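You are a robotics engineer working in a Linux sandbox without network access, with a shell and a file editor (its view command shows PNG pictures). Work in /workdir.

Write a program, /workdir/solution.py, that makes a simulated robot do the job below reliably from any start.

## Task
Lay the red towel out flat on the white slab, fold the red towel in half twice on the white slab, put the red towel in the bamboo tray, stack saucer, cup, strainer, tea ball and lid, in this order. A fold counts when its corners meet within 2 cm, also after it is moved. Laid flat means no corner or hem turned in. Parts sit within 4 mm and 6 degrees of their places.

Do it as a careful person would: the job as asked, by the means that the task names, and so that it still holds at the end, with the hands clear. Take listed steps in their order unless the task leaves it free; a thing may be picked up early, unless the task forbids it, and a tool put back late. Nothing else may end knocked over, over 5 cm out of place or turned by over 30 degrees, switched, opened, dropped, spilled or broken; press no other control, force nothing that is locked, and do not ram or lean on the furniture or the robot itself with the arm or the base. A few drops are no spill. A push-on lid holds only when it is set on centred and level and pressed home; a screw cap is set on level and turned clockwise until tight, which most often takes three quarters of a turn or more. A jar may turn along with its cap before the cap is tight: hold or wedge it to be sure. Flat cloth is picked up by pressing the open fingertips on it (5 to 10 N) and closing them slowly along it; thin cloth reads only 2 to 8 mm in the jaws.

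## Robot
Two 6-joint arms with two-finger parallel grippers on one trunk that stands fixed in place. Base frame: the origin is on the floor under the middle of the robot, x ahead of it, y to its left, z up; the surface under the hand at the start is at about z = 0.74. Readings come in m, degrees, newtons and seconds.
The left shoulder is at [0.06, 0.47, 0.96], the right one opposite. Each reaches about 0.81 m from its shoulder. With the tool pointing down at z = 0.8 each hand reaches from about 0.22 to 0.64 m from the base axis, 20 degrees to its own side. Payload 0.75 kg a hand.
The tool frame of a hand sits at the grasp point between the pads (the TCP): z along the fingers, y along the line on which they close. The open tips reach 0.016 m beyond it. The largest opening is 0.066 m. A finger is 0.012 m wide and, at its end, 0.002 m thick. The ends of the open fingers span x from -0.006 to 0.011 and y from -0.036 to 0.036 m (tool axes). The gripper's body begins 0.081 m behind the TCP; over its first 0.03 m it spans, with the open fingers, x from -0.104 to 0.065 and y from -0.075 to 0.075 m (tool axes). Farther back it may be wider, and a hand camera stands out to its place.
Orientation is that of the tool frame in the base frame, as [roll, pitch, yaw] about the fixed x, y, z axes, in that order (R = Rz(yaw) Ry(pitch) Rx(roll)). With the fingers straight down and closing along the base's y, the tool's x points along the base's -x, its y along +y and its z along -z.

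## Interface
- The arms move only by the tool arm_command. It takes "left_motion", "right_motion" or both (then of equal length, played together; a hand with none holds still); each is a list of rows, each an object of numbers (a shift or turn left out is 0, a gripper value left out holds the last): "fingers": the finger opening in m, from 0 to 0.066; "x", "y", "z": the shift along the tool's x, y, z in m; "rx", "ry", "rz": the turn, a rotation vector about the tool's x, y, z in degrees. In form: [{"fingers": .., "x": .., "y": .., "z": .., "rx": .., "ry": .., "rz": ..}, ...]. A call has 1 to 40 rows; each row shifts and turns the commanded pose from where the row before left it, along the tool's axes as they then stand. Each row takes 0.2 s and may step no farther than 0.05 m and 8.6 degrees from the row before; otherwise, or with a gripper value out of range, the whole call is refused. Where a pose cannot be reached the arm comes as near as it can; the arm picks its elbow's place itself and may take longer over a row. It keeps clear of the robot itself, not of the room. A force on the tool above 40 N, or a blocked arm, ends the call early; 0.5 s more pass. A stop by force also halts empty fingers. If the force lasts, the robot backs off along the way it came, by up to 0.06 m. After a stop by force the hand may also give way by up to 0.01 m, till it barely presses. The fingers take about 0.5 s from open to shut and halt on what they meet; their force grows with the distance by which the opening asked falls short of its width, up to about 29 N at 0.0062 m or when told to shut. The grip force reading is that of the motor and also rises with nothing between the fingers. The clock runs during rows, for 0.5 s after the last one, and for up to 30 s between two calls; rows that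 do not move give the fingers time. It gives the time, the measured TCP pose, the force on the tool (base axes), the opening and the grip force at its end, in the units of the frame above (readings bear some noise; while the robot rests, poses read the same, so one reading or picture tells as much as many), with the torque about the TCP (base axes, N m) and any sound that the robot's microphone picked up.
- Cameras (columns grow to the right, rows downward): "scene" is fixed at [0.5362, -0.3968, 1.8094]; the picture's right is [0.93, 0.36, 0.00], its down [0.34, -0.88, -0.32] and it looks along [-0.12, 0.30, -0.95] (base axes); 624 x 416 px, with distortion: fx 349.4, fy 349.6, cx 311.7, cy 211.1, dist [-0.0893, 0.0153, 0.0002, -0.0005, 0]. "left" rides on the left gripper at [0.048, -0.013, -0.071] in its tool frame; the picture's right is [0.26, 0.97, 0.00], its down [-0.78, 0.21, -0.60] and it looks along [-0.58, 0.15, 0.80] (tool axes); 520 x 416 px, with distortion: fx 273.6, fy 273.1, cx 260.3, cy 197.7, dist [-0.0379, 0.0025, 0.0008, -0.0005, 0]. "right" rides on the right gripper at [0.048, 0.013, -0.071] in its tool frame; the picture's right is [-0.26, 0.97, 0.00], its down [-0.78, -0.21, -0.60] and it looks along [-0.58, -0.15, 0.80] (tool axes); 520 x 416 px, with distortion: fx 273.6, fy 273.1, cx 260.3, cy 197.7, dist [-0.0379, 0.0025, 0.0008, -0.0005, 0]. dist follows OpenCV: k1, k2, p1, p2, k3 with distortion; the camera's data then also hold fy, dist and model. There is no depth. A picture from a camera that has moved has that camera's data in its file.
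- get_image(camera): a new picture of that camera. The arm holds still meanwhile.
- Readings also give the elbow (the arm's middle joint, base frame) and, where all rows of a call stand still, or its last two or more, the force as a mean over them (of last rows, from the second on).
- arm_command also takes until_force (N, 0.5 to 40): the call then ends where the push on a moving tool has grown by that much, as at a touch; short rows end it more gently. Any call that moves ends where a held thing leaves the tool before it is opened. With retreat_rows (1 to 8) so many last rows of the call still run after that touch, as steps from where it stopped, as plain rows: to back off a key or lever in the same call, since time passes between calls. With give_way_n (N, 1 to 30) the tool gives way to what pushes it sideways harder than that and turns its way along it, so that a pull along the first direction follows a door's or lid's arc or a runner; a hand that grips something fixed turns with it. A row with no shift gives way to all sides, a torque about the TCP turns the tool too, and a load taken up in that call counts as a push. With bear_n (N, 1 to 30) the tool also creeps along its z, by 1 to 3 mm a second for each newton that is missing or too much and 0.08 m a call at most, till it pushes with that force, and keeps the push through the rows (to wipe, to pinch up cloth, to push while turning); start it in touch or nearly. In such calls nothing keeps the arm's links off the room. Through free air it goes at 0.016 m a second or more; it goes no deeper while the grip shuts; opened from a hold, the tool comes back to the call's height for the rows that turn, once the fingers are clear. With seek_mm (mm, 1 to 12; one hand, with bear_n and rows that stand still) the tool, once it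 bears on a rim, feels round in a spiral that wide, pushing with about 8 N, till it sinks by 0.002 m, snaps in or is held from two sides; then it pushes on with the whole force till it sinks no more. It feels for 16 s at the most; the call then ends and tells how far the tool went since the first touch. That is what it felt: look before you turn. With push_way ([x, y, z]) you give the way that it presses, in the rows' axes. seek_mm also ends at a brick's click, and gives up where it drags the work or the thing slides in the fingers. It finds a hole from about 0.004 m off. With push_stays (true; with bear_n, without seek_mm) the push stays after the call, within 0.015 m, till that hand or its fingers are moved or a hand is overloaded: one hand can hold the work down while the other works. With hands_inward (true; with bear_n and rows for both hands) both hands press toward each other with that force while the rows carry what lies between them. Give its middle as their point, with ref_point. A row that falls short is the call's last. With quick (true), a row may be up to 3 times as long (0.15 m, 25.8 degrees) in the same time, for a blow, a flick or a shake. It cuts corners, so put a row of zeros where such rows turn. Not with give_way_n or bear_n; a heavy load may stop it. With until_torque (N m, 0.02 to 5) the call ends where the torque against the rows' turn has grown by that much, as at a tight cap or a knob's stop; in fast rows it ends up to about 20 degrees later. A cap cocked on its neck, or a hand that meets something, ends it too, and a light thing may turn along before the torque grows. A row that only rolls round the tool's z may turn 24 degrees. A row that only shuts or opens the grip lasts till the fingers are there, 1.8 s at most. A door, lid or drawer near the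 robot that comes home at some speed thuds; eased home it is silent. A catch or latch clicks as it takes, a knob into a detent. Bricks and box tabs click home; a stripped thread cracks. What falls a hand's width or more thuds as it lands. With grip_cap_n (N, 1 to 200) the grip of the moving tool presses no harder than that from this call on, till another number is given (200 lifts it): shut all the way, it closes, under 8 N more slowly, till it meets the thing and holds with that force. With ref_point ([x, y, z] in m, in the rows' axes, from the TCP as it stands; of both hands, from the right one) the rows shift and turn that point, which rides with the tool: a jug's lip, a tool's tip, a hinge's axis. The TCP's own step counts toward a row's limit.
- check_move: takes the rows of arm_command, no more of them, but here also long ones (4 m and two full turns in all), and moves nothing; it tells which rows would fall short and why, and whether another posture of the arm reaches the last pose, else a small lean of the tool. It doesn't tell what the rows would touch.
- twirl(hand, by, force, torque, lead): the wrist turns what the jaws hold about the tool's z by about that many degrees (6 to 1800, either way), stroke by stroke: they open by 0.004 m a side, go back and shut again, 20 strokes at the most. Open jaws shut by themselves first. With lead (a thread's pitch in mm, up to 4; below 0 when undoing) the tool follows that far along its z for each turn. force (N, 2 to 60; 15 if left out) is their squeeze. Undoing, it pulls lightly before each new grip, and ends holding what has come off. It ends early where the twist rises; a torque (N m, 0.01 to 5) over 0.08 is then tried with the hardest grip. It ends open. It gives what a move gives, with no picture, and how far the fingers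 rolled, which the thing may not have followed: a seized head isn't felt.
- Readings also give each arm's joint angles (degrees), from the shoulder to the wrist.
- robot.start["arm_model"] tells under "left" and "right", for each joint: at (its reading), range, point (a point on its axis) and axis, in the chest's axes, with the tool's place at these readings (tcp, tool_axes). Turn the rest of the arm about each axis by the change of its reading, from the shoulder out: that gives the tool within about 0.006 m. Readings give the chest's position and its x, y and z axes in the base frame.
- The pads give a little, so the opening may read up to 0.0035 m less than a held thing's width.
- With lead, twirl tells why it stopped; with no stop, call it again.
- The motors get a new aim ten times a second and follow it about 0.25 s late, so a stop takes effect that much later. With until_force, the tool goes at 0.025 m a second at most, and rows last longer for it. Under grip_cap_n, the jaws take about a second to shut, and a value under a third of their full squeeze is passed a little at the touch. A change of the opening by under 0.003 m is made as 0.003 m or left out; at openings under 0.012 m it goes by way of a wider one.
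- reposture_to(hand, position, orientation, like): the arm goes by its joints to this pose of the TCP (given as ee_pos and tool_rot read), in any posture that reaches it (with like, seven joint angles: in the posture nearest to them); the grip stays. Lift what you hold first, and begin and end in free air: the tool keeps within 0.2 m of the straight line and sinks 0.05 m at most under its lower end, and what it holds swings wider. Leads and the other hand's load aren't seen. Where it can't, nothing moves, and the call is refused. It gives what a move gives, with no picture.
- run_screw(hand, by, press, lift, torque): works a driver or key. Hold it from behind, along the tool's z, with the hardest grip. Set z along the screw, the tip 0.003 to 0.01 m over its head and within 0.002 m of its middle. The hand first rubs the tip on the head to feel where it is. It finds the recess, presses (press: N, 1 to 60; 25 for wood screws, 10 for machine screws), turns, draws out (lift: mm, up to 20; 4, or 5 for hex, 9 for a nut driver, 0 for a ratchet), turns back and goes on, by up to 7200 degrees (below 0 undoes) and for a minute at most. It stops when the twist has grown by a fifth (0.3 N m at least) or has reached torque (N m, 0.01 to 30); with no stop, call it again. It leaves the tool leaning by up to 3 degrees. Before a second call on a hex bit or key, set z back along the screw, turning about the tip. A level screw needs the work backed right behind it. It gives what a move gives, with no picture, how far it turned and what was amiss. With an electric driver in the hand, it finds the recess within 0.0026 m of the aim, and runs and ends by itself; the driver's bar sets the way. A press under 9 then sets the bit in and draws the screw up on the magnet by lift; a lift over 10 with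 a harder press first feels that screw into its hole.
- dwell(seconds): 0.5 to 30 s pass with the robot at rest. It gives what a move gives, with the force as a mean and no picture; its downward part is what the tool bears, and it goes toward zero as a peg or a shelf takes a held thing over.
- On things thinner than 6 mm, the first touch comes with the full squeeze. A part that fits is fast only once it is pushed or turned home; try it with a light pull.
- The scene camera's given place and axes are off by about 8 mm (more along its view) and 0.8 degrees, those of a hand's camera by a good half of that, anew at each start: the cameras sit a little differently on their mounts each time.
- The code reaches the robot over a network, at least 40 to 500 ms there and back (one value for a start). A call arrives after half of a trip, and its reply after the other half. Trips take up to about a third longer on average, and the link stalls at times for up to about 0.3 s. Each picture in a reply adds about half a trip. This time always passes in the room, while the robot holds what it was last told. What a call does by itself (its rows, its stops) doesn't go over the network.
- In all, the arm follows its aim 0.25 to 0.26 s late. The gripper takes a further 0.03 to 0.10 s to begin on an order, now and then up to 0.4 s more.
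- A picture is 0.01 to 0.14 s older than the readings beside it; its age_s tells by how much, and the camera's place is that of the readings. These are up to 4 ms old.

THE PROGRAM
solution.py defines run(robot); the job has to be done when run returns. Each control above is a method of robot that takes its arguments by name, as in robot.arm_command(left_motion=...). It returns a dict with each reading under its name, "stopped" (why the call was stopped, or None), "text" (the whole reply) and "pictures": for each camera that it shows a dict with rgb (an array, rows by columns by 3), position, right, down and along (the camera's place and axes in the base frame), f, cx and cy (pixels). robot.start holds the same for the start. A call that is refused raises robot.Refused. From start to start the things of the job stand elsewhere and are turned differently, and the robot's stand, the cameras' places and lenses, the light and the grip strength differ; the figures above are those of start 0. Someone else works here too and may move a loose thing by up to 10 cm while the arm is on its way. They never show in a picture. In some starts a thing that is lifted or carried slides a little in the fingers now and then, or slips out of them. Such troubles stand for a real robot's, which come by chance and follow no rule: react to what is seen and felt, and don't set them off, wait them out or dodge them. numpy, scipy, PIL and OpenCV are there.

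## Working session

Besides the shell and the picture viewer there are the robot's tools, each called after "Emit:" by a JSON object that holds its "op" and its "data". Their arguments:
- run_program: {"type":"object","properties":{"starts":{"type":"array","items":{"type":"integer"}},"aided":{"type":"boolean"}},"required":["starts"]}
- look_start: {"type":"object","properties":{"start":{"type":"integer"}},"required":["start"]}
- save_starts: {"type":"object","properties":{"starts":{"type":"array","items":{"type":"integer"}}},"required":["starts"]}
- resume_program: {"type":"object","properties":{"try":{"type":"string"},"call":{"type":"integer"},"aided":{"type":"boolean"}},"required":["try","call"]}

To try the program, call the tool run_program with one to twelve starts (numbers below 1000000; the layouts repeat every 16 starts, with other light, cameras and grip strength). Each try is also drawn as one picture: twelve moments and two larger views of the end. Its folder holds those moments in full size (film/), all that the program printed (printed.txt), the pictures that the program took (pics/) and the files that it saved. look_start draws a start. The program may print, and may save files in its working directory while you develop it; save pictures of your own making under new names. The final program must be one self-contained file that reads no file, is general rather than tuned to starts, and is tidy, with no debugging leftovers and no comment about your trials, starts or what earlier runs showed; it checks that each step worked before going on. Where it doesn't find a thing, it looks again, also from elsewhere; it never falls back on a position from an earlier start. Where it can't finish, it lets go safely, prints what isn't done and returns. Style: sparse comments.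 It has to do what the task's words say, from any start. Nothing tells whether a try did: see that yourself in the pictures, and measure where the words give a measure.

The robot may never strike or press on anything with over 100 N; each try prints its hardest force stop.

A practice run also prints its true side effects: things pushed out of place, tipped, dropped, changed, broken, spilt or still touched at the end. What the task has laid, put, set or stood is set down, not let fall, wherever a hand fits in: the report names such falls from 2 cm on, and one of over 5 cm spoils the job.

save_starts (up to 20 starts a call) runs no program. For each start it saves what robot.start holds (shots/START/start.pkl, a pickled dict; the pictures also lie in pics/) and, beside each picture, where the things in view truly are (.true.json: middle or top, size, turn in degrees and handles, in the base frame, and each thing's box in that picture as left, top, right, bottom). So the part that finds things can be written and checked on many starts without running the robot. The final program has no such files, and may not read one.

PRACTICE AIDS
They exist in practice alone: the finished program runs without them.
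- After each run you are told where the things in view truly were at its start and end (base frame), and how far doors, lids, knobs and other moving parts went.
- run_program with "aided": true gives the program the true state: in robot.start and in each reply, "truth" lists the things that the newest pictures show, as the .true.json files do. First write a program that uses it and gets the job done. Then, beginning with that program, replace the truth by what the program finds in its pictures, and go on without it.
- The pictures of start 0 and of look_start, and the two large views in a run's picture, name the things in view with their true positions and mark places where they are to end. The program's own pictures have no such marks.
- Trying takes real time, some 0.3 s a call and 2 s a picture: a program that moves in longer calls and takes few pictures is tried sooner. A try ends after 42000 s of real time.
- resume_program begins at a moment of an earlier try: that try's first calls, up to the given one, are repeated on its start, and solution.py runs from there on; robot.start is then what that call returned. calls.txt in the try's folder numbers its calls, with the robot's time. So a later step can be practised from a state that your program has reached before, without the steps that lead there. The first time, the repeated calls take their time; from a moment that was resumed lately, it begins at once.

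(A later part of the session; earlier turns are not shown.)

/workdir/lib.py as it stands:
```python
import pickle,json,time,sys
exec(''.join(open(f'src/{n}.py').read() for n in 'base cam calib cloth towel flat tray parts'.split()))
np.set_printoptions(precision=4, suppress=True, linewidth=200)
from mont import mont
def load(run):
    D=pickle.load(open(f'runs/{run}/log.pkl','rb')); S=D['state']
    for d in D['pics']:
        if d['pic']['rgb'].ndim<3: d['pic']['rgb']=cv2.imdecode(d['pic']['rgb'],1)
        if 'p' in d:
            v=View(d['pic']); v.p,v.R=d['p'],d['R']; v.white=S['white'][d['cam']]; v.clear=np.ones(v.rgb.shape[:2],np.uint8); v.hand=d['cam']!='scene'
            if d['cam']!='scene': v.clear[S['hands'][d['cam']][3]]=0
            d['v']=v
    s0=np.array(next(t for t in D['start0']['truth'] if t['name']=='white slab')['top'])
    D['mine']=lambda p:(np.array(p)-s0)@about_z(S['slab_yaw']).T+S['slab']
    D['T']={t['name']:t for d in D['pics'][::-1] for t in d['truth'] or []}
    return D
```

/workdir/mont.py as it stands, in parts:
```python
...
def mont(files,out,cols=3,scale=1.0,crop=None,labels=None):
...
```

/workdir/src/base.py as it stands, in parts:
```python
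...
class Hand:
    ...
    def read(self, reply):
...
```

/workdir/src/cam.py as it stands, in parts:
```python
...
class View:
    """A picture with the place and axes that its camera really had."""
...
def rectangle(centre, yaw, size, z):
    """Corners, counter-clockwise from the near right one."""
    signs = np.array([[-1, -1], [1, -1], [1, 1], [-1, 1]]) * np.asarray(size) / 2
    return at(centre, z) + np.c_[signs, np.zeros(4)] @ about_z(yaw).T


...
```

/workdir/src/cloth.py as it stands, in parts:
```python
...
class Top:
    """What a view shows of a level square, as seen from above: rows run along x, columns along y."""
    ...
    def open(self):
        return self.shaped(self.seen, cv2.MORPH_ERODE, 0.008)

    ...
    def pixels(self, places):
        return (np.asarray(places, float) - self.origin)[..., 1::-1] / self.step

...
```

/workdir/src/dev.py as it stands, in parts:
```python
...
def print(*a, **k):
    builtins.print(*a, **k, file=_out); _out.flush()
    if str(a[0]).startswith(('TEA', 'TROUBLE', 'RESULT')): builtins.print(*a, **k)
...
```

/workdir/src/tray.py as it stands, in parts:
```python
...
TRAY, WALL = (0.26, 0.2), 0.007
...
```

View /workdir/v/m.png

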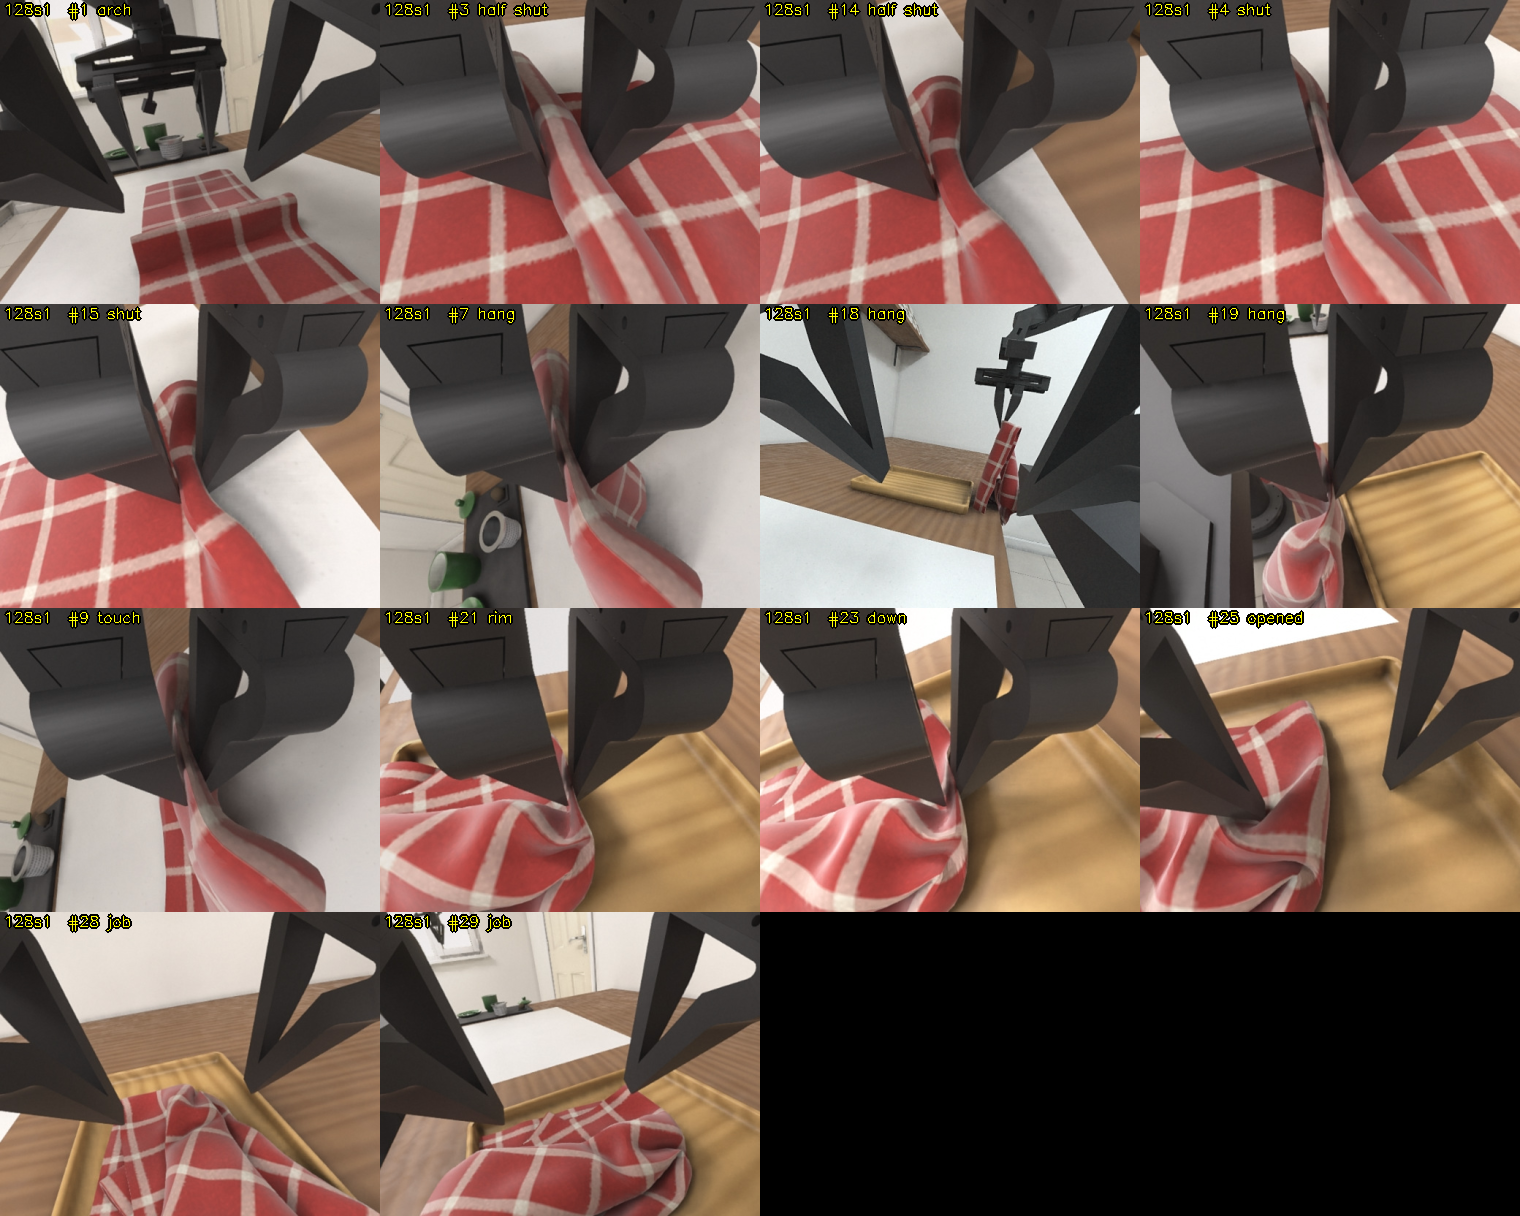

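```bash
cd /workdir && python3 - <<'E'
exec(open('lib.py').read())
D=load('128_start1')
for m in D['moves']:
    if 326<m['clock']<341 or 296<m['clock']<303:
        r=m['right']; print(m['clock'],m['n'],m['ok'],'goal',((r['goal']-[0,0,D['state']['table']])*1000).round(1),'tip',((r['tip']-[0,0,D['state']['table']])*1000).round(1),r['gap'],r['F'],np.degrees(r['q']).round(1), np.degrees(r['order']-r['q']).round(2))
print(D['state']['slab'], D['state']['hands']['right'][:2])
print([m['text'] for m in D['moves'] if not m['ok']][0])
E
```

```text
297.2 3 True goal [421.7 -30.1   1. ] tip [423.7 -28.4   9.6] 0.0659 [-4.6 -4.9  3.1] [51.3 59.5 50.2 -5.6 69.1 49.3] [-0.11  1.64  0.03 -0.13 -0.26 -0.02]
300.8 8 True goal [417.2 -33.9  -9.3] tip [419.9 -30.8   2.4] 0.0143 [-3.1 -3.8  7. ] [51.3 60.  50.7 -5.2 69.1 49.4] [-0.1   1.96  0.25  0.26 -0.21 -0.09]
302.4 2 True goal [421.7 -30.1   1. ] tip [423.6 -26.2   7.6] 0.0029 [ 3.6  3.3 -4.4] [51.5 59.9 49.7 -5.7 69.  49.7] [-0.29 -0.24  0.01 -0.03 -0.17 -0.43]
326.3 14 True goal [ 333.3 -219.3   15. ] tip [ 340.4 -222.8   15.7] 0.0657 [0.7 1.8 2.3] [ 40.3  25.3 117.4   0.2  33.5  32.4] [ 0.12  0.7   0.4   0.25 -0.22 -0.15]
327.3 2 True goal [ 333.3 -219.3   15. ] tip [ 337.3 -222.    14.6] 0.0657 [ 5.5  4.7 -4.6] [ 40.4  25.3 117.8   1.1  33.3  32.1] [-0.17 -0.63  0.12 -0.56 -0.14  0.16]
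328.3 2 True goal [ 333.3 -219.3   15. ] tip [ 330.8 -220.4   16.1] 0.0657 [ 2.   2.  -4.9] [ 40.9  24.8 118.4   2.   33.6  31.5] [-0.12 -0.63  0.31 -0.09  0.17  0.02]
329.2 2 True goal [ 333.3 -219.3   15. ] tip [ 332.5 -219.1   14.9] 0.0657 [-4.7 -4.1  3.4] [ 40.8  25.1 118.1   2.2  33.4  31.3] [-0.1   0.52 -0.21 -0.15 -0.1   0.04]
330.4 3 True goal [ 333.3 -219.3    0. ] tip [ 333.8 -217.3    4.6] 0.0659 [-6.9 -8.2 21.9] [ 41.   26.9 117.8   2.2  31.6  32. ] [-0.05  1.32 -0.18  0.35 -0.86 -1.03]
332.0 8 False goal [ 335.3 -222.8    4. ] tip [ 335.3 -222.8    4. ] 0.0456 [-1.4  0.8  6. ] [ 39.8  27.  118.    3.3  32.1  32.2] [0. 0. 0. 0. 0. 0.]
333.1 5 False goal [ 335.5 -225.2    3.6] tip [ 335.5 -225.2    3.6] 0.0315 [-1.2 -1.6  6.5] [ 39.2  26.9 118.4   4.5  31.8  30.3] [0. 0. 0. 0. 0. 0.]
334.2 3 False goal [ 337.7 -217.8    3.5] tip [ 337.7 -217.8    3.5] 0.0145 [-1.4 -2.9  9.2] [ 37.5  26.9 119.2  13.7  29.4  21.2] [0. 0. 0. 0. 0. 0.]
335.3 1 False goal [ 339.  -214.9    3.5] tip [ 339.  -214.9    3.5] 0.0141 [-1.7 -2.4  5.6] [ 37.4  26.9 119.4  15.5  28.5  17.5] [0. 0. 0. 0. 0. 0.]
337.0 2 True goal [ 332.7 -193.3    0. ] tip [ 340.  -197.6    3.2] 0.0097 [ 0.4 -5.7 17.8] [ 38.3  27.5 119.4  22.5  25.7  11.5] [ 1.37  1.14  0.44 -0.02 -0.25  0.49]
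340.8 15 True goal [ 332.3 -178.3  180. ] tip [ 331.9 -180.9  176.2] 0.0078 [ 0.5 -0.8 -4.2] [47.7 12.5 99.3 -5.9 67.9 44. ] [ 0.12 -0.7  -0.4  -0.25  0.22  0.15]
[ 0.4414 -0.0121  0.7377] (array([-0.0145, -0.0103,  0.0057,  0.0953,  0.0122,  0.0169]), array([ 0.0013, -0.0003, -0.001 ]))
clock: 332.0
left_ee_pos: [0.2881, 0.4887, 1.0429]
left_tool_rot: [-176.2, 3.8, -177.4]
left_ft_force: [1.8, -0.1, 1.6]
left_wrist_torque: [-0.09, 0.17, -0.05]
left_finger_gap: 0.0659
left_grip_force: 0.1
left_joint angles: [-8.3, -27.0, 0.0, 119.4, 4.2, 84.2, -6.2]
left_elbow: [-0.0218, 0.4581, 1.2539]
right_ee_pos: [0.3418, -0.2268, 0.7553]
right_tool_rot: [176.8, 1.5, -175.2]
right_ft_force: [-1.4, 0.8, 6.0]
right_wrist_torque: [-0.11, -0.09, -0.13]
right_finger_gap: 0.0456
right_grip_force: 0.1
right_joint angles: [39.8, 27.0, 0.0, 118.0, 3.4, 32.1, 32.1]
right_elbow: [0.2051, -0.349, 1.2]
right joints allow a turn about the tool's z of: [140.0, -200.0]
chest position: [-0.0001, 0.0002, 0.96]
chest axes: [[1.0, 0.0001, 0.0002], [-0.0001, 1.0, -0.0001], [-0.0002, 0.0001, 1.0]]
stops so far: 1, the hardest at 57 N
stopped in row 5 (right hand): the force on the tool passed its limit at 57 N (the readings are from after the stop); the commanded pose is now the measured one
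```

```bash
cd /workdir
python3 - <<'E'
exec(open('lib.py').read())
import glob
ims=[];lab=[]
for s in range(16):
    st=pickle.load(open(f'shots/{s}/start.pkl','rb')); v=View(st['pictures']['scene']); v.white=np.array([230.,230,230]); v.clear=np.ones(v.rgb.shape[:2],np.uint8)
    T={t['name']:t for t in json.load(open(glob.glob(f'shots/{s}/pics/*scene*.true.json')[0]))} if 0 else None
    top=Top(v,[0.5,-0.15,0.74],0.8,0.0042); im=np.ascontiguousarray(np.clip(top.rgb*225,0,255).astype(np.uint8)[...,::-1])
    cv2.polylines(im,[top.pixels(rectangle([0.47,-0.54],np.radians(-75),TRAY,0)).astype(np.int32)],True,(0,255,0),1)
    ims.append(im[::-1,::-1][70:290]);lab.append(str(s))
mont(ims,'v/m.png',4,1,labels=lab)
for s in range(16):
    J=json.load(open(glob.glob(f'shots/{s}/pics/*scene*.true.json')[0])); J=J if isinstance(J,list) else J['things']
    T={t['name']:t for t in J}; print(s,T['white slab']['top'][:2],T['towel tray']['top'][:2],T['towel tray']['yaw'],T['tea board']['centre'][:2])
E
```

```text
0 [0.448, -0.02] [0.464, -0.36] -104.0 [0.423, 0.325]
1 [0.448, -0.02] [0.408, -0.339] -89.0 [0.402, 0.323]
2 [0.448, 0.03] [0.466, -0.365] -78.0 [0.423, 0.375]
3 [0.448, -0.02] [0.44, -0.411] -95.0 [0.476, 0.307]
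4 [0.448, 0.03] [0.437, -0.258] -76.0 [0.412, 0.358]
5 [0.498, -0.02] [0.433, -0.326] -94.0 [0.484, 0.323]
6 [0.498, -0.02] [0.459, -0.415] -82.0 [0.453, 0.322]
7 [0.448, 0.03] [0.386, -0.348] -88.0 [0.399, 0.367]
8 [0.498, -0.07] [0.457, -0.425] -86.0 [0.515, 0.255]Traceback (most recent call last):
  File "<stdin>", line 13, in <module>
KeyError: 'tea board'
```

View /workdir/v/m.png

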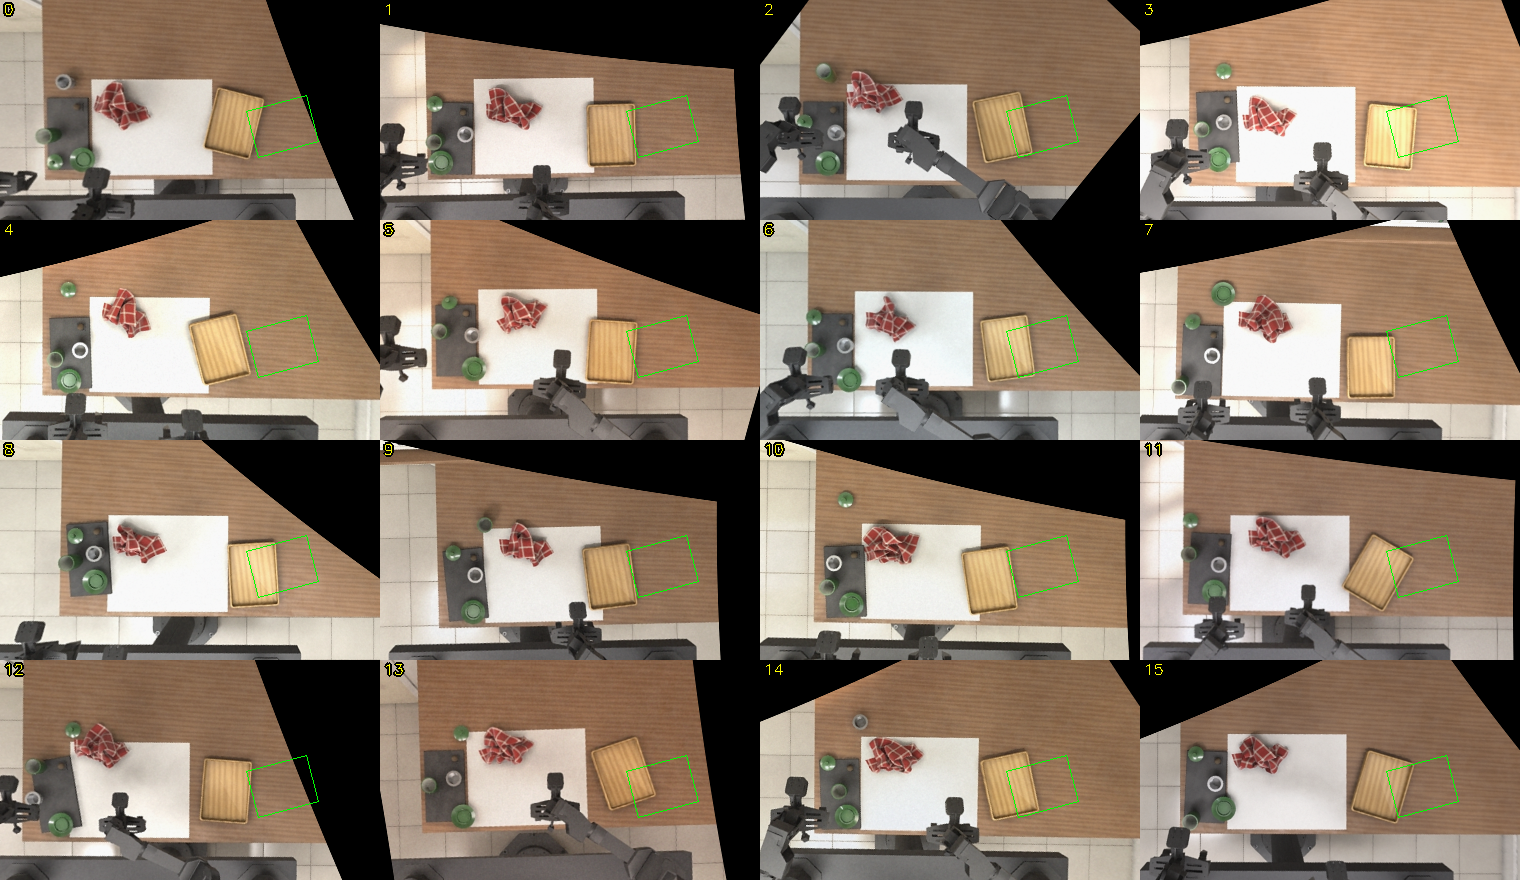

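```bash
cd /workdir && wc -l src/*.py && cat mk.sh && cat src/base.py
```

```text
   293 src/base.py
   120 src/calib.py
   118 src/cam.py
   210 src/cloth.py
   157 src/dev.py
    28 src/e1.py
    28 src/e10.py
    29 src/e11.py
    33 src/e12.py
    15 src/e13.py
    29 src/e14.py
    27 src/e15.py
    30 src/e16.py
    32 src/e17.py
    23 src/e18.py
    20 src/e19.py
    53 src/e2.py
    17 src/e20.py
    15 src/e21.py
    38 src/e22.py
    29 src/e23.py
    23 src/e24.py
    11 src/e25.py
    31 src/e26.py
    21 src/e27.py
    13 src/e28.py
    16 src/e29.py
    17 src/e3.py
    23 src/e30.py
    23 src/e31.py
    16 src/e32.py
    36 src/e33.py
    14 src/e34.py
     4 src/e35.py
    26 src/e36.py
    18 src/e4.py
     7 src/e40.py
    10 src/e41.py
    24 src/e42.py
    17 src/e43.py
    37 src/e44.py
    15 src/e45.py
     7 src/e46.py
    26 src/e47.py
    38 src/e48.py
     7 src/e49.py
    44 src/e5.py
    21 src/e50.py
    28 src/e51.py
    31 src/e52.py
    34 src/e53.py
    15 src/e54.py
    25 src/e55.py
    46 src/e56.py
    12 src/e57.py
    53 src/e6.py
    22 src/e7.py
    35 src/e8.py
     8 src/e9.py
   304 src/flat.py
   138 src/fold.py
   173 src/fold_old.py
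   181 src/parts.py
    45 src/ridge.py
   304 src/tea.py
   311 src/tea_roll.py
   151 src/towel.py
    68 src/tray.py
    73 src/x.py
  3946 total
#!/bin/bash
cd /workdir; f=""; for n in "$@"; do f="$f src/$n.py"; done; cat $f > solution.py; python3 -m py_compile solution.py && date
from functools import cached_property

import numpy as np
import cv2
from scipy import ndimage, optimize
from scipy.spatial.transform import Rotation as Rot

TIP = np.array([0.003, 0.0, 0.016])     # middle of the fingertips, tool axes
UPPER, FORE, WRIST = np.array([0.0595, 0.0, 0.3]), 0.3, 0.2
LOW = np.radians([-170, -100, 24, -170, 16, -172])
HIGH = np.radians([170, 68, 174, 170, 123, 172])
BAND = np.radians([0.12, 0.7, 0.4, 0.25, 0.22, 0.15])      # how far friction holds a joint behind its order
STIFF = np.array([45.0, 160, 140, 12, 35, 12])              # N m a radian
BODY_BALLS = [(x, y, -0.089, 0.017) for x in (-0.014, 0.014) for y in (-0.06, -0.03, 0, 0.03, 0.06)] + \
             [(-0.085, 0, -0.115, 0.031), (-0.045, 0, -0.125, 0.02), (0, 0, -0.125, 0.032), (0, 0, -0.16, 0.032)]
FINGER_BALLS = [(0.003, 0.001, 0.011, 0.006), (0.002, 0.005, -0.004, 0.011), (0.001, 0.008, -0.027, 0.018), (0, 0.008, -0.055, 0.027)]
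SHUT_FINGERS = np.array([(x, s * y, z) for s in (-1, 1) for xs, y, z in (((-2, 9), 4, 16), ((-12, 14), 17, -14), ((-28, 26), 42, -45)) for x in xs]) / 1000
OPEN = 0.066
SLAB = (0.4, 0.5)
UP = np.array([0.0, 0.0, 1.0])


class Trouble(Exception):
    pass


class Slip(Exception):
    pass


# ---------------------------------------------------------------- geometry

def unit(v):
    v = np.asarray(v, float)
    return v / max(np.linalg.norm(v), 1e-9)


def dist(a, b):
    return float(np.linalg.norm(np.asarray(a)[:2] - np.asarray(b)[:2]))


def heading(v):
    return np.degrees(np.arctan2(v[1], v[0]))


def direction(deg):
    return np.array([np.cos(np.radians(deg)), np.sin(np.radians(deg)), 0.0])


def wrap(angle, period=360.0):
    return (angle + period / 2) % period - period / 2


def at(p, z):
    return np.array([p[0], p[1], z], float)


def about_y(a):
    c, s = np.cos(a), np.sin(a)
    return np.array([[c, 0, s], [0, 1, 0], [-s, 0, c]])


def about_z(a):
    c, s = np.cos(a), np.sin(a)
    return np.array([[c, -s, 0], [s, c, 0], [0, 0, 1]])


def turned(vector):
    return cv2.Rodrigues(np.array(vector, float))[0]


def turn_between(Ra, Rb):
    return Rot.from_matrix(Ra.T @ Rb).as_rotvec()


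def tool(yaw, tilt=0.0, spin=0.0):
    """Fingers down, leaning by tilt toward the heading yaw and closing across it, then spun about their own axis."""
    return about_z(np.radians(yaw)) @ about_y(np.radians(180 - tilt)) @ about_z(np.radians(spin))


# ---------------------------------------------------------------- arms

class Hand:
    """Poses are those of the fingertips' middle; joint vectors are in radians, without the offsets the motors don't see."""

    def __init__(self, name, start):
        self.name, self.side = name, 1.0 if name == 'left' else -1.0
        self.shoulder = np.array(start['chest position'], float) + start['arm_model'][name]['point'][1]
        self.offset, self.shift = np.zeros(6), np.zeros(3)
        self.mount = self.load = None
        self.read(start)
        self.order = self.aim = self.slack = self.q

    def links(self, q):
        upper = about_z(q[0]) @ about_y(q[1])
        fore = upper @ about_y(q[2])
        R = fore @ about_z(q[3]) @ about_y(q[4]) @ about_z(q[5])
        elbow = self.shoulder + self.shift + upper @ UPPER
        wrist = elbow + FORE * fore[:, 2]
        return elbow, wrist, wrist + WRIST * R[:, 2], R

    def forward(self, q):
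        _, _, tcp, R = self.links(q)
        return tcp + R @ TIP, R

    def inverse(self, tip, R, near):
        w = tip - R @ TIP - WRIST * R[:, 2] - self.shoulder - self.shift
        upper, crook = np.linalg.norm(UPPER), np.arctan2(UPPER[0], UPPER[2])
        bend = np.arccos(np.clip((w @ w - upper ** 2 - FORE ** 2) / (2 * upper * FORE), -1, 1))
        rise = np.arctan2(np.hypot(w[0], w[1]), w[2]) - np.arctan2(FORE * np.sin(bend), upper + FORE * np.cos(bend))
        arm = [np.arctan2(w[1], w[0]), rise - crook, bend + crook]
        M = (about_z(arm[0]) @ about_y(arm[1] + arm[2])).T @ R
        a, b, c = np.arctan2(M[1, 2], M[0, 2]), np.arccos(np.clip(M[2, 2], -1, 1)), np.arctan2(M[2, 1], -M[2, 0])
        return near + wrap(np.array(arm + [a, b, c]) - near, 2 * np.pi)

    def read(self, reply):
        n, s = self.name, -self.side
        j = reply[n + '_joint angles']
        R = Rot.from_euler('xyz', reply[n + '_tool_rot'], degrees=True).as_matrix()
        rough = np.radians([s * j[0], j[1], j[3], s * j[4], j[5], s * j[6]])
        fine = self.inverse(reply[n + '_ee_pos'] + self.shift + R @ TIP, R, rough)
        self.q = fine if np.abs(fine - rough).max() < 0.01 else rough
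        self.gap, self.force = reply[n + '_finger_gap'], np.array(reply[n + '_ft_force'], float)

    def order_for(self, aim, gain=1.0):
        """The order that brings the joints to aim: friction holds each a dead band behind its order, at slack."""
        change = aim - self.slack
        moves = np.abs(change) > 0.15 * BAND
        self.slack = np.where(moves, self.slack + change, self.slack)
        self.order = np.where(moves, self.slack + np.sign(change) * BAND - (1 - gain) * change, self.order)
        self.aim = aim
        return self.order

    def row(self, a, b):
        (_, _, p, R), (_, _, p2, R2) = self.links(a), self.links(b)
        return [*map(float, R.T @ (p2 - p)), *map(float, np.degrees(turn_between(R, R2)))]

    def pushing(self, q, force):
        """The aim at which the soft joints push with this force where the fingertips are held up at q."""
        tip = self.forward(q)[0]
        return q + np.array([(self.forward(q + 1e-4 * e)[0] - tip) @ force for e in np.eye(6)]) / 1e-4 / STIFF

    @property
    def pose(self):
        return self.forward(self.q + self.offset)

    @property
    def tip(self):
        return self.pose[0]

    @property
    def goal(self):
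        return self.forward(self.aim + self.offset)

    def bearing(self, p):
        return heading(np.asarray(p)[:2] - self.shoulder[:2])

    def reaches(self, tip, R, spare=0.0):
        q = self.inverse(np.asarray(tip, float), R, np.array([0, 0, 1, 0, 1.0, 0]))
        return bool(np.all(q > LOW + np.radians(spare)) and np.all(q < HIGH - np.radians(spare)))

    def tilt_for(self, tip, yaw, wish=0.0):
        """The tilt nearest to wish with which tip is reached with ease, or None."""
        tilts = sorted(np.arange(-45.0, 80.0), key=lambda t: abs(t - wish))
        return next((t for t in tilts if self.reaches(tip, tool(yaw, t), 4)), None)

    def lean(self, tip, yaw=None, wish=0.0):
        yaw = self.bearing(tip) if yaw is None else yaw
        tilt = self.tilt_for(tip, yaw, wish)
        if tilt is None:
            raise Trouble(f'the {self.name} hand does not reach {np.round(tip, 2)}')
        return tool(yaw, tilt)

    def ease(self, tip, R, spare=4.0):
        """R, leant toward or away from the shoulder by as little as the reach needs."""
        axis = np.cross(direction(self.bearing(tip)), UP)
        for tilt in sorted(np.radians(np.arange(-60.0, 80.0, 2)), key=abs):
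            if self.reaches(tip, turned(tilt * axis) @ R, spare):
                return turned(tilt * axis) @ R
        raise Trouble(f'the {self.name} hand does not reach {np.round(tip, 2)}')

    def balls(self, tip, R, gap=OPEN):
        """Centres and radii of balls that fill the hand and the forearm."""
        fingers = [(x, s * (gap / 2 + y), z, r) for s in (-1, 1) for x, y, z, r in FINGER_BALLS]
        own = np.array(BODY_BALLS + fingers + [(0.05, -0.013 * self.side, -0.073, 0.017)])
        elbow, wrist, tcp, _ = self.links(self.inverse(np.asarray(tip, float), R, np.array([0, 0, 1, 0, 1.0, 0])))
        return np.r_[tcp + own[:, :3] @ R.T, np.linspace(wrist, elbow, 7)], np.r_[own[:, 3], [0.035] * 7]


def space(a, b):
    """Least distance between two sets of balls."""
    return float((np.linalg.norm(a[0][:, None] - b[0], axis=2) - a[1][:, None] - b[1]).min())


class Rig:
    def __init__(self, robot):
        self.robot = robot
        self.left, self.right = Hand('left', robot.start), Hand('right', robot.start)
        self.hands = (self.left, self.right)
        self.last = robot.start
        self.table = 0.74
        self.scene = self.slab = self.slab_yaw = self.border = None
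        self.white = {}

    def send(self, tracks, free=True, gain=1.0, **options):
        """tracks: hand -> [(joints, opening)], one a row. True if all rows were played."""
        rows, longest = {h: [] for h in tracks}, np.array([0.045, 7.8]) * (3.2 if options.get('quick') else 1)
        for steps in zip(*tracks.values()):
            before = {h: h.order for h in tracks}
            moves = {h: h.order_for(aim, gain) - before[h] for h, (aim, _) in zip(tracks, steps)}
            for n in range(1, 200):
                parts = [[h.row(before[h] + moves[h] * k / n, before[h] + moves[h] * (k + 1) / n) for k in range(n)] for h in tracks]
                if np.all(np.linalg.norm(np.reshape(parts, (-1, 2, 3)), axis=2) < longest):
                    break
            for h, own, (_, opening) in zip(tracks, parts, steps):
                grip = {} if opening is None else {'fingers': float(np.clip(opening, 0, OPEN))}
                rows[h] += [dict(zip(('x', 'y', 'z', 'rx', 'ry', 'rz'), row), **grip) for row in own]
        played = True
        for k in range(0, len(rows[h]), 40):
            if played:
                self.last = self.robot.arm_command(**{h.name + '_motion': r[k:k + 40] for h, r in rows.items()}, **options)
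                played = not (self.last['stopped'] or 'short by' in self.last['text'])
        for h in self.hands:
            h.read(self.last)
        for h in tracks:
            if not played:
                h.order = h.aim = h.slack = h.q
            elif free:
                h.order, h.slack = h.order + h.q - h.slack, h.q
        return played

    def go(self, goals, step=0.03, turn=6.0, rest=0, press=0.0, **options):
        """goals: hand -> (tip, rotation, opening) or a list of such; None keeps a value. The hands move together."""
        goals = {h: g if isinstance(g, list) else [g] for h, g in goals.items()}
        tracks = {h: [] for h in goals}
        now = {h: h.goal for h in goals}
        for k in range(len(next(iter(goals.values())))):
            legs, n = {}, 1
            for h, g in goals.items():
                tip, R, opening = (tuple(g[k]) + (None, None))[:3]
                tip, R = now[h][0] if tip is None else np.asarray(tip, float), now[h][1] if R is None else R
                legs[h] = (*now[h], tip, turn_between(now[h][1], R), opening)
                n = max(n, np.linalg.norm(tip - now[h][0]) / step, np.degrees(np.linalg.norm(legs[h][3])) / turn)
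                now[h] = (tip, R)
            n = int(np.ceil(n - 1e-6))
            for h, (a, Ra, b, w, opening) in legs.items():
                for i in range(1, n + 1):
                    near, tip = (tracks[h][-1][0] if tracks[h] else h.aim) + h.offset, a + (b - a) * i / n
                    q = h.inverse(tip, h.ease(tip, Ra @ turned(w * i / n), 0), near)
                    tracks[h].append((q - h.offset, opening))
        if press:
            tracks, options['free'] = {h: [(h.pushing(q, -press * UP), opening) for q, opening in t] for h, t in tracks.items()}, False
        return self.send({h: t + [t[-1]] * rest for h, t in tracks.items()}, **options)

    def settle(self, hands, within=0.0015, tries=3, height=None):
        """Repeats the last aim till the fingertips are there, within that much aside and that height."""
        for _ in range(tries):
            off = [h for h in hands if dist(h.tip, h.goal[0]) > within or abs(h.tip[2] - h.goal[0][2]) > (height or within)]
            if off:
                self.send({h: [(h.aim, None)] * 2 for h in off}, gain=0.5)

    def fingers(self, hands, opening, **options):
        """Moves only the fingers, and waits till they stand."""
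        for _ in range(6):
            before = [h.gap for h in hands]
            self.last = self.robot.arm_command(**{h.name + '_motion': [{'fingers': float(opening)}] for h in hands}, **options)
            for h in self.hands:
                h.read(self.last)
            if all(abs(h.gap - gap) < 0.0004 or abs(h.gap - opening) < 0.001 for h, gap in zip(hands, before)):
                break

    def picture(self, camera):
        return self.robot.get_image(camera=camera)['pictures'][camera]

    def look(self, hand=None):
        return self.place(View(self.picture(hand.name if hand else 'scene'), hand))

    def place(self, view):
        hand = view.hand
        if self.scene is None:
            return view
        view.white = self.white[hand]
        view.clear = np.ones(view.rgb.shape[:2], np.uint8)
        if hand:
            _, _, tcp, R = hand.links(hand.q + hand.offset)
            view.p, view.R = tcp + R @ hand.mount[0], R @ hand.mount[1]
            if hand.gap > 0.02:
                view.clear[hand.fingers] = 0
            else:
                cv2.fillConvexPoly(view.clear, cv2.convexHull(view.pixels(tcp + SHUT_FINGERS @ R.T).astype(np.int32)), 0)
        else:
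            view.p, view.R = self.scene
        return view
```

```bash
cd /workdir && cat src/fold.py && cat src/e57.py && cat src/e54.py
```

```text
# ---------------------------------------------------------------- folding

V = dict(deep=0.058, swing=(0.13, 0.06), top=0.16, pin=5, force=4) #D


class Ridge:
    """A line of the towel across the heading yaw, which each hand pinches up at its place to the left of the middle."""

    def __init__(self, rig, middle, yaw, places, tilt=0.0):
        self.rig, self.middle, self.yaw, self.places, self.tilt = rig, at(middle, rig.table), yaw, places, tilt
        self.sides = {h: min((90, -90), key=lambda a: abs(wrap(yaw + a - h.bearing(middle)))) for h in places}

    def poses(self, ahead, height, roll=0.0):
        """The jaws stand across the line, and the fingers point back by roll."""
        poses = {}
        for h, left in self.places.items():
            p = self.middle + ahead * direction(self.yaw) + left * direction(self.yaw + 90) + height * UP
            poses[h] = p, h.ease(p, turned(np.radians(roll) * direction(self.yaw + 90)) @ tool(self.yaw + self.sides[h], self.tilt), 2)
        return poses

    def move(self, path, **options):
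        """Along a path of (way ahead, height, roll, gap). Cloth that shifts in the jaws may stop a call."""
        for _ in range(4):
            if self.rig.go({h: [(*self.poses(*point[:3])[h], point[3]) for point in path] for h in self.places}, **options):
                break
            path = path[min(np.argmin([abs(point[3] - h.gap) for point in path]) for h in self.places):]

    def lead(self, path, step=0.014, **options):
        draw(self.rig, [self.poses(*point) for point in path], step=step, **options)

    def pinch(self, path, force):
        """Comes down to the start of the path, gathers the cloth along it, and eases off to shut."""
        (ahead, height, roll, gap), hands = path[0], list(self.places)
        self.move([(ahead, height + rise, roll, gap) for rise in (0.07, 0.015)])
        self.rig.settle(hands, 0.002)
        self.move(path[:1], step=0.005, free=False)
        for h in hands: print('   down', h.name, ((h.tip - h.goal[0]) * 1000).round(1), 'tilt %.0f' % np.degrees(np.arccos(-h.pose[1][2, 2]))) #D
        self.move(path[:1] + path, press=force)
        for h in hands: self.rig.look(h, 'half shut') #D
        self.move([(*path[-1][:3], 0)] * 2, free=False)
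        for h in hands: print('   shut', h.name, ((h.tip - h.goal[0]) * 1000).round(1), h.gap); self.rig.look(h, 'shut') #D
        if not all(map(holds, hands)):
            raise Slip

    def hang(self, length, roll=0.0):
        """Lifts the ridge backward, which drags the front half clear of the table without curling it."""
        self.lead([(-back * length, up * length, back * roll) for back, up in ((0.06, 0.2), (0.27, 0.5), (0.54, 0.75), (0.77, 0.9), (0.85, 1.15))])

    def lay(self, start, yaw, height, swing, way):
        """Swings the hanging cloth onto the table so that its hems trail, draws it out that way from start, and lets go."""
        self.middle, self.yaw, roll = at(start, self.rig.table), yaw, 36
        first = roll * (len(self.places) == 1)
        self.lead([(0, height + 0.015, first), (0, height, first)], rest=2)
        self.show('hang') #D
        low, rest = height - swing[1], way - swing[0]
        self.lead([(swing[0], low, first), (swing[0] + 0.2 * rest, 0.9 * low, first)], 0.15, quick=True)
        self.show('touch') #D
        self.lead([(way - short * rest, 0.006 + share * low, max(first, (1 - share / 0.8) * roll)) for short, share in ((0.55, 0.68), (0.25, 0.38), (0.05, 0.1), (0, 0))])
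        self.show('down', []) #D
        up, on = np.sin(np.radians(roll)), np.cos(np.radians(roll))
        self.move([(way - on * gap / 2 + out, 0.006 + up * gap / 2 + rise, roll, gap) for gap, out, rise in
                   ((0.012, 0, 0), (0.03, 0, 0), (0.03, 0.018, 0.002), (0.03, 0.036, 0.01), (0.03, 0.042, 0.06))], step=0.01, free=False)

    def show(self, tag, hands=True): #D
        layers(self.rig, tag, self.middle, self.yaw) #D
        for h in (self.places if hands is True else hands): self.rig.look(h, tag) #D


def pleat(depth, thickness):
    """A path on which the rear fingertip holds the cloth down this far behind its edge, and the front one pushes that edge in."""
    return [(gap / 2 - depth, 0, min(np.degrees(thickness / gap), 15), gap) for gap in np.linspace(min(depth + 0.01, OPEN), 0.014, 7)]


def folded(rig, size, yaw):
    """The towel as it lies, if it has this size and straight sides."""
    sheet = Sheet(stand_back(rig), size, yaw)
    layers(rig, 'FOLD', sheet.middle, sheet.yaw, False) #D
    if np.abs(np.r_[sheet.lack, sheet.waist] + 0.002).max() > 0.013 or sheet.dents.max() > 0.012:
        raise Slip
    return sheet


def first_fold(rig, sheet):
    """Pinches the towel up along its middle and lays it down toward the robot."""
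    ridge = Ridge(rig, sheet.middle, sheet.yaw + 180, {h: -0.115 * h.side for h in rig.hands}, 12)
    layers(rig, 'flat', ridge.middle, ridge.yaw) #D
    ridge.pinch([(0, 0, 0, gap) for gap in np.linspace(0.06, 0.016, 7)], 3.0)
    ridge.hang(0.125)
    ridge.lay([0.57, lane(rig)], 180.0, 0.142, (0.115, 0.055), 0.215)
    return folded(rig, (LONG, SHORT / 2), 0.0)


def second_fold(rig, strip):
    """A pinch would take the top layer alone, so both hands first push the middle up into an arch."""
    def pins(span, height):
        return {h: (at(strip.middle - 0.017 * direction(strip.yaw) + span / 2 * direction(strip.yaw + 90 * h.side), rig.table + height),
                    tool(strip.yaw - 90 * h.side, 37), OPEN) for h in rig.hands}

    rig.go({h: [pins(0.115, height)[h] for height in (0.08, 0.018)] for h in rig.hands})
    rig.settle(rig.hands, 0.002)
    rig.go({h: [pins(span, 0.003)[h] for span in (0.115, 0.115, 0.115, 0.062)] for h in rig.hands}, step=0.005, rest=1, press=V['pin'])
    print('pins', [((h.tip - pins(0.062, 0)[h][0]) * 1000).round(1) for h in rig.hands]) #D
    rig.go({h: [pins(0.062, 0.02)[h], pins(0.085, 0.08)[h]] for h in rig.hands}, step=0.015)
    rig.look(rig.right, 'arch') #D
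    strip = Sheet(stand_back(rig), (LONG - 0.05, SHORT / 2))
    layers(rig, 'arched', strip.middle, strip.yaw - 90, False) #D
    ridge = Ridge(rig, strip.middle, strip.yaw - 90, {rig.right: 0.0})
    ridge.pinch([(0, 0.001, 0, gap) for gap in np.linspace(OPEN, 0.016, 7)], V['force'])
    ridge.show('pinched', []) #D
    ridge.hang(0.155, 36)
    ridge.lay(rig.slab + [-0.105, 0.055, 0], -90.0, V['top'], V['swing'], 0.245)
    return folded(rig, (LONG / 2, SHORT / 2), 0.0)


def stow(rig, packet):
    """Takes the packet by its second fold and draws it into the tray over the near rim."""
    centre, yaw = find_tray(rig)
    path = pleat(V['deep'], 0.006)
    ridge = Ridge(rig, packet.lines[2][0] + 0.003 * direction(packet.yaw + 90), packet.yaw - 90, {rig.right: 0.0})
    ridge.pinch(path, 2.0)
    ridge.show('pinched', []) #D
    ridge.middle = at(rig.right.goal[0], rig.table)
    ridge.lead([(0.003, 0.03), (0, 0.08), (-0.01, 0.13), (-0.015, 0.18)])
    ridge.middle, ridge.yaw = centre, yaw
    ridge.lead([(-0.17, 0.18)], 0.02)
    rig.go({rig.left: (*carry(rig.left, [0.3, -0.1, rig.table + 0.15], 45, -90), OPEN)}); ridge.show('hang', rig.hands); park(rig, [rig.left]) #D
    end = LONG / 4 - 0.005
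    ridge.lead([(-0.17, 0.15), (-0.13, 0.146), (-0.08, 0.125), (-0.04, 0.095), (0, 0.06)], 0.012)
    ridge.show('rim') #D
    ridge.lead([(end + path[-1][0] - 0.012, 0.035), (end + path[-1][0], 0.012, path[-1][2])], 0.01)
    ridge.show('down') #D
    ridge.middle = centre + end * direction(yaw) + 0.006 * UP
    ridge.move(path[::-1], press=1.0)
    ridge.show('opened') #D
    ridge.move([(path[0][0], 0.08, 0, OPEN)], step=0.015)
    return folded(rig, (SHORT / 2, LONG / 2), yaw)

def job(rig):
    resume(rig, '124_start1')
    V.update(variant())
    try:
        stow(rig, second_fold(rig, folded(rig, (LONG, SHORT / 2), 0.0)) if not V.get('stow') else folded(rig, (LONG / 2, SHORT / 2), 0.0))
    except Slip:
        import traceback; print(traceback.format_exc())
    c = Sheet(stand_back(rig)).corners.mean(0)
    for yaw in (0, 80):
        R = tool(yaw, 25)
        rig.go({rig.right: (c - 0.1 * R[:, 2] - 0.03 * R[:, 0], R, OPEN)}); rig.look(rig.right)

def job(rig):
    import traceback
    survey(rig); park(rig)
    home = slide_tray(rig, (np.array([nearest_x(rig) + 0.182, min(-0.47, rig.slab[1] - 0.43), rig.table]), 0.0), 0.02)
    folded = False
    for _ in range(8):
        if rig.last['clock'] > 520: break
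        try:
            was, folded = folded, False
            sheet = flatten(rig, was); folded = True
            t = truth(rig, reply=rig.seen); print('FLAT', t and t['lies_open'], t and t['top_z'], rig.last['clock'])
            stow(rig, second_fold(rig, first_fold(rig, sheet)))
        except Exception as e:
            print('FAILED', repr(e), [l.split(' in ')[-1] + l.split(',')[1][5:] for l in traceback.format_exc().split('\n') if 'File' in l][1:], rig.last['clock']); put_down(rig)
```

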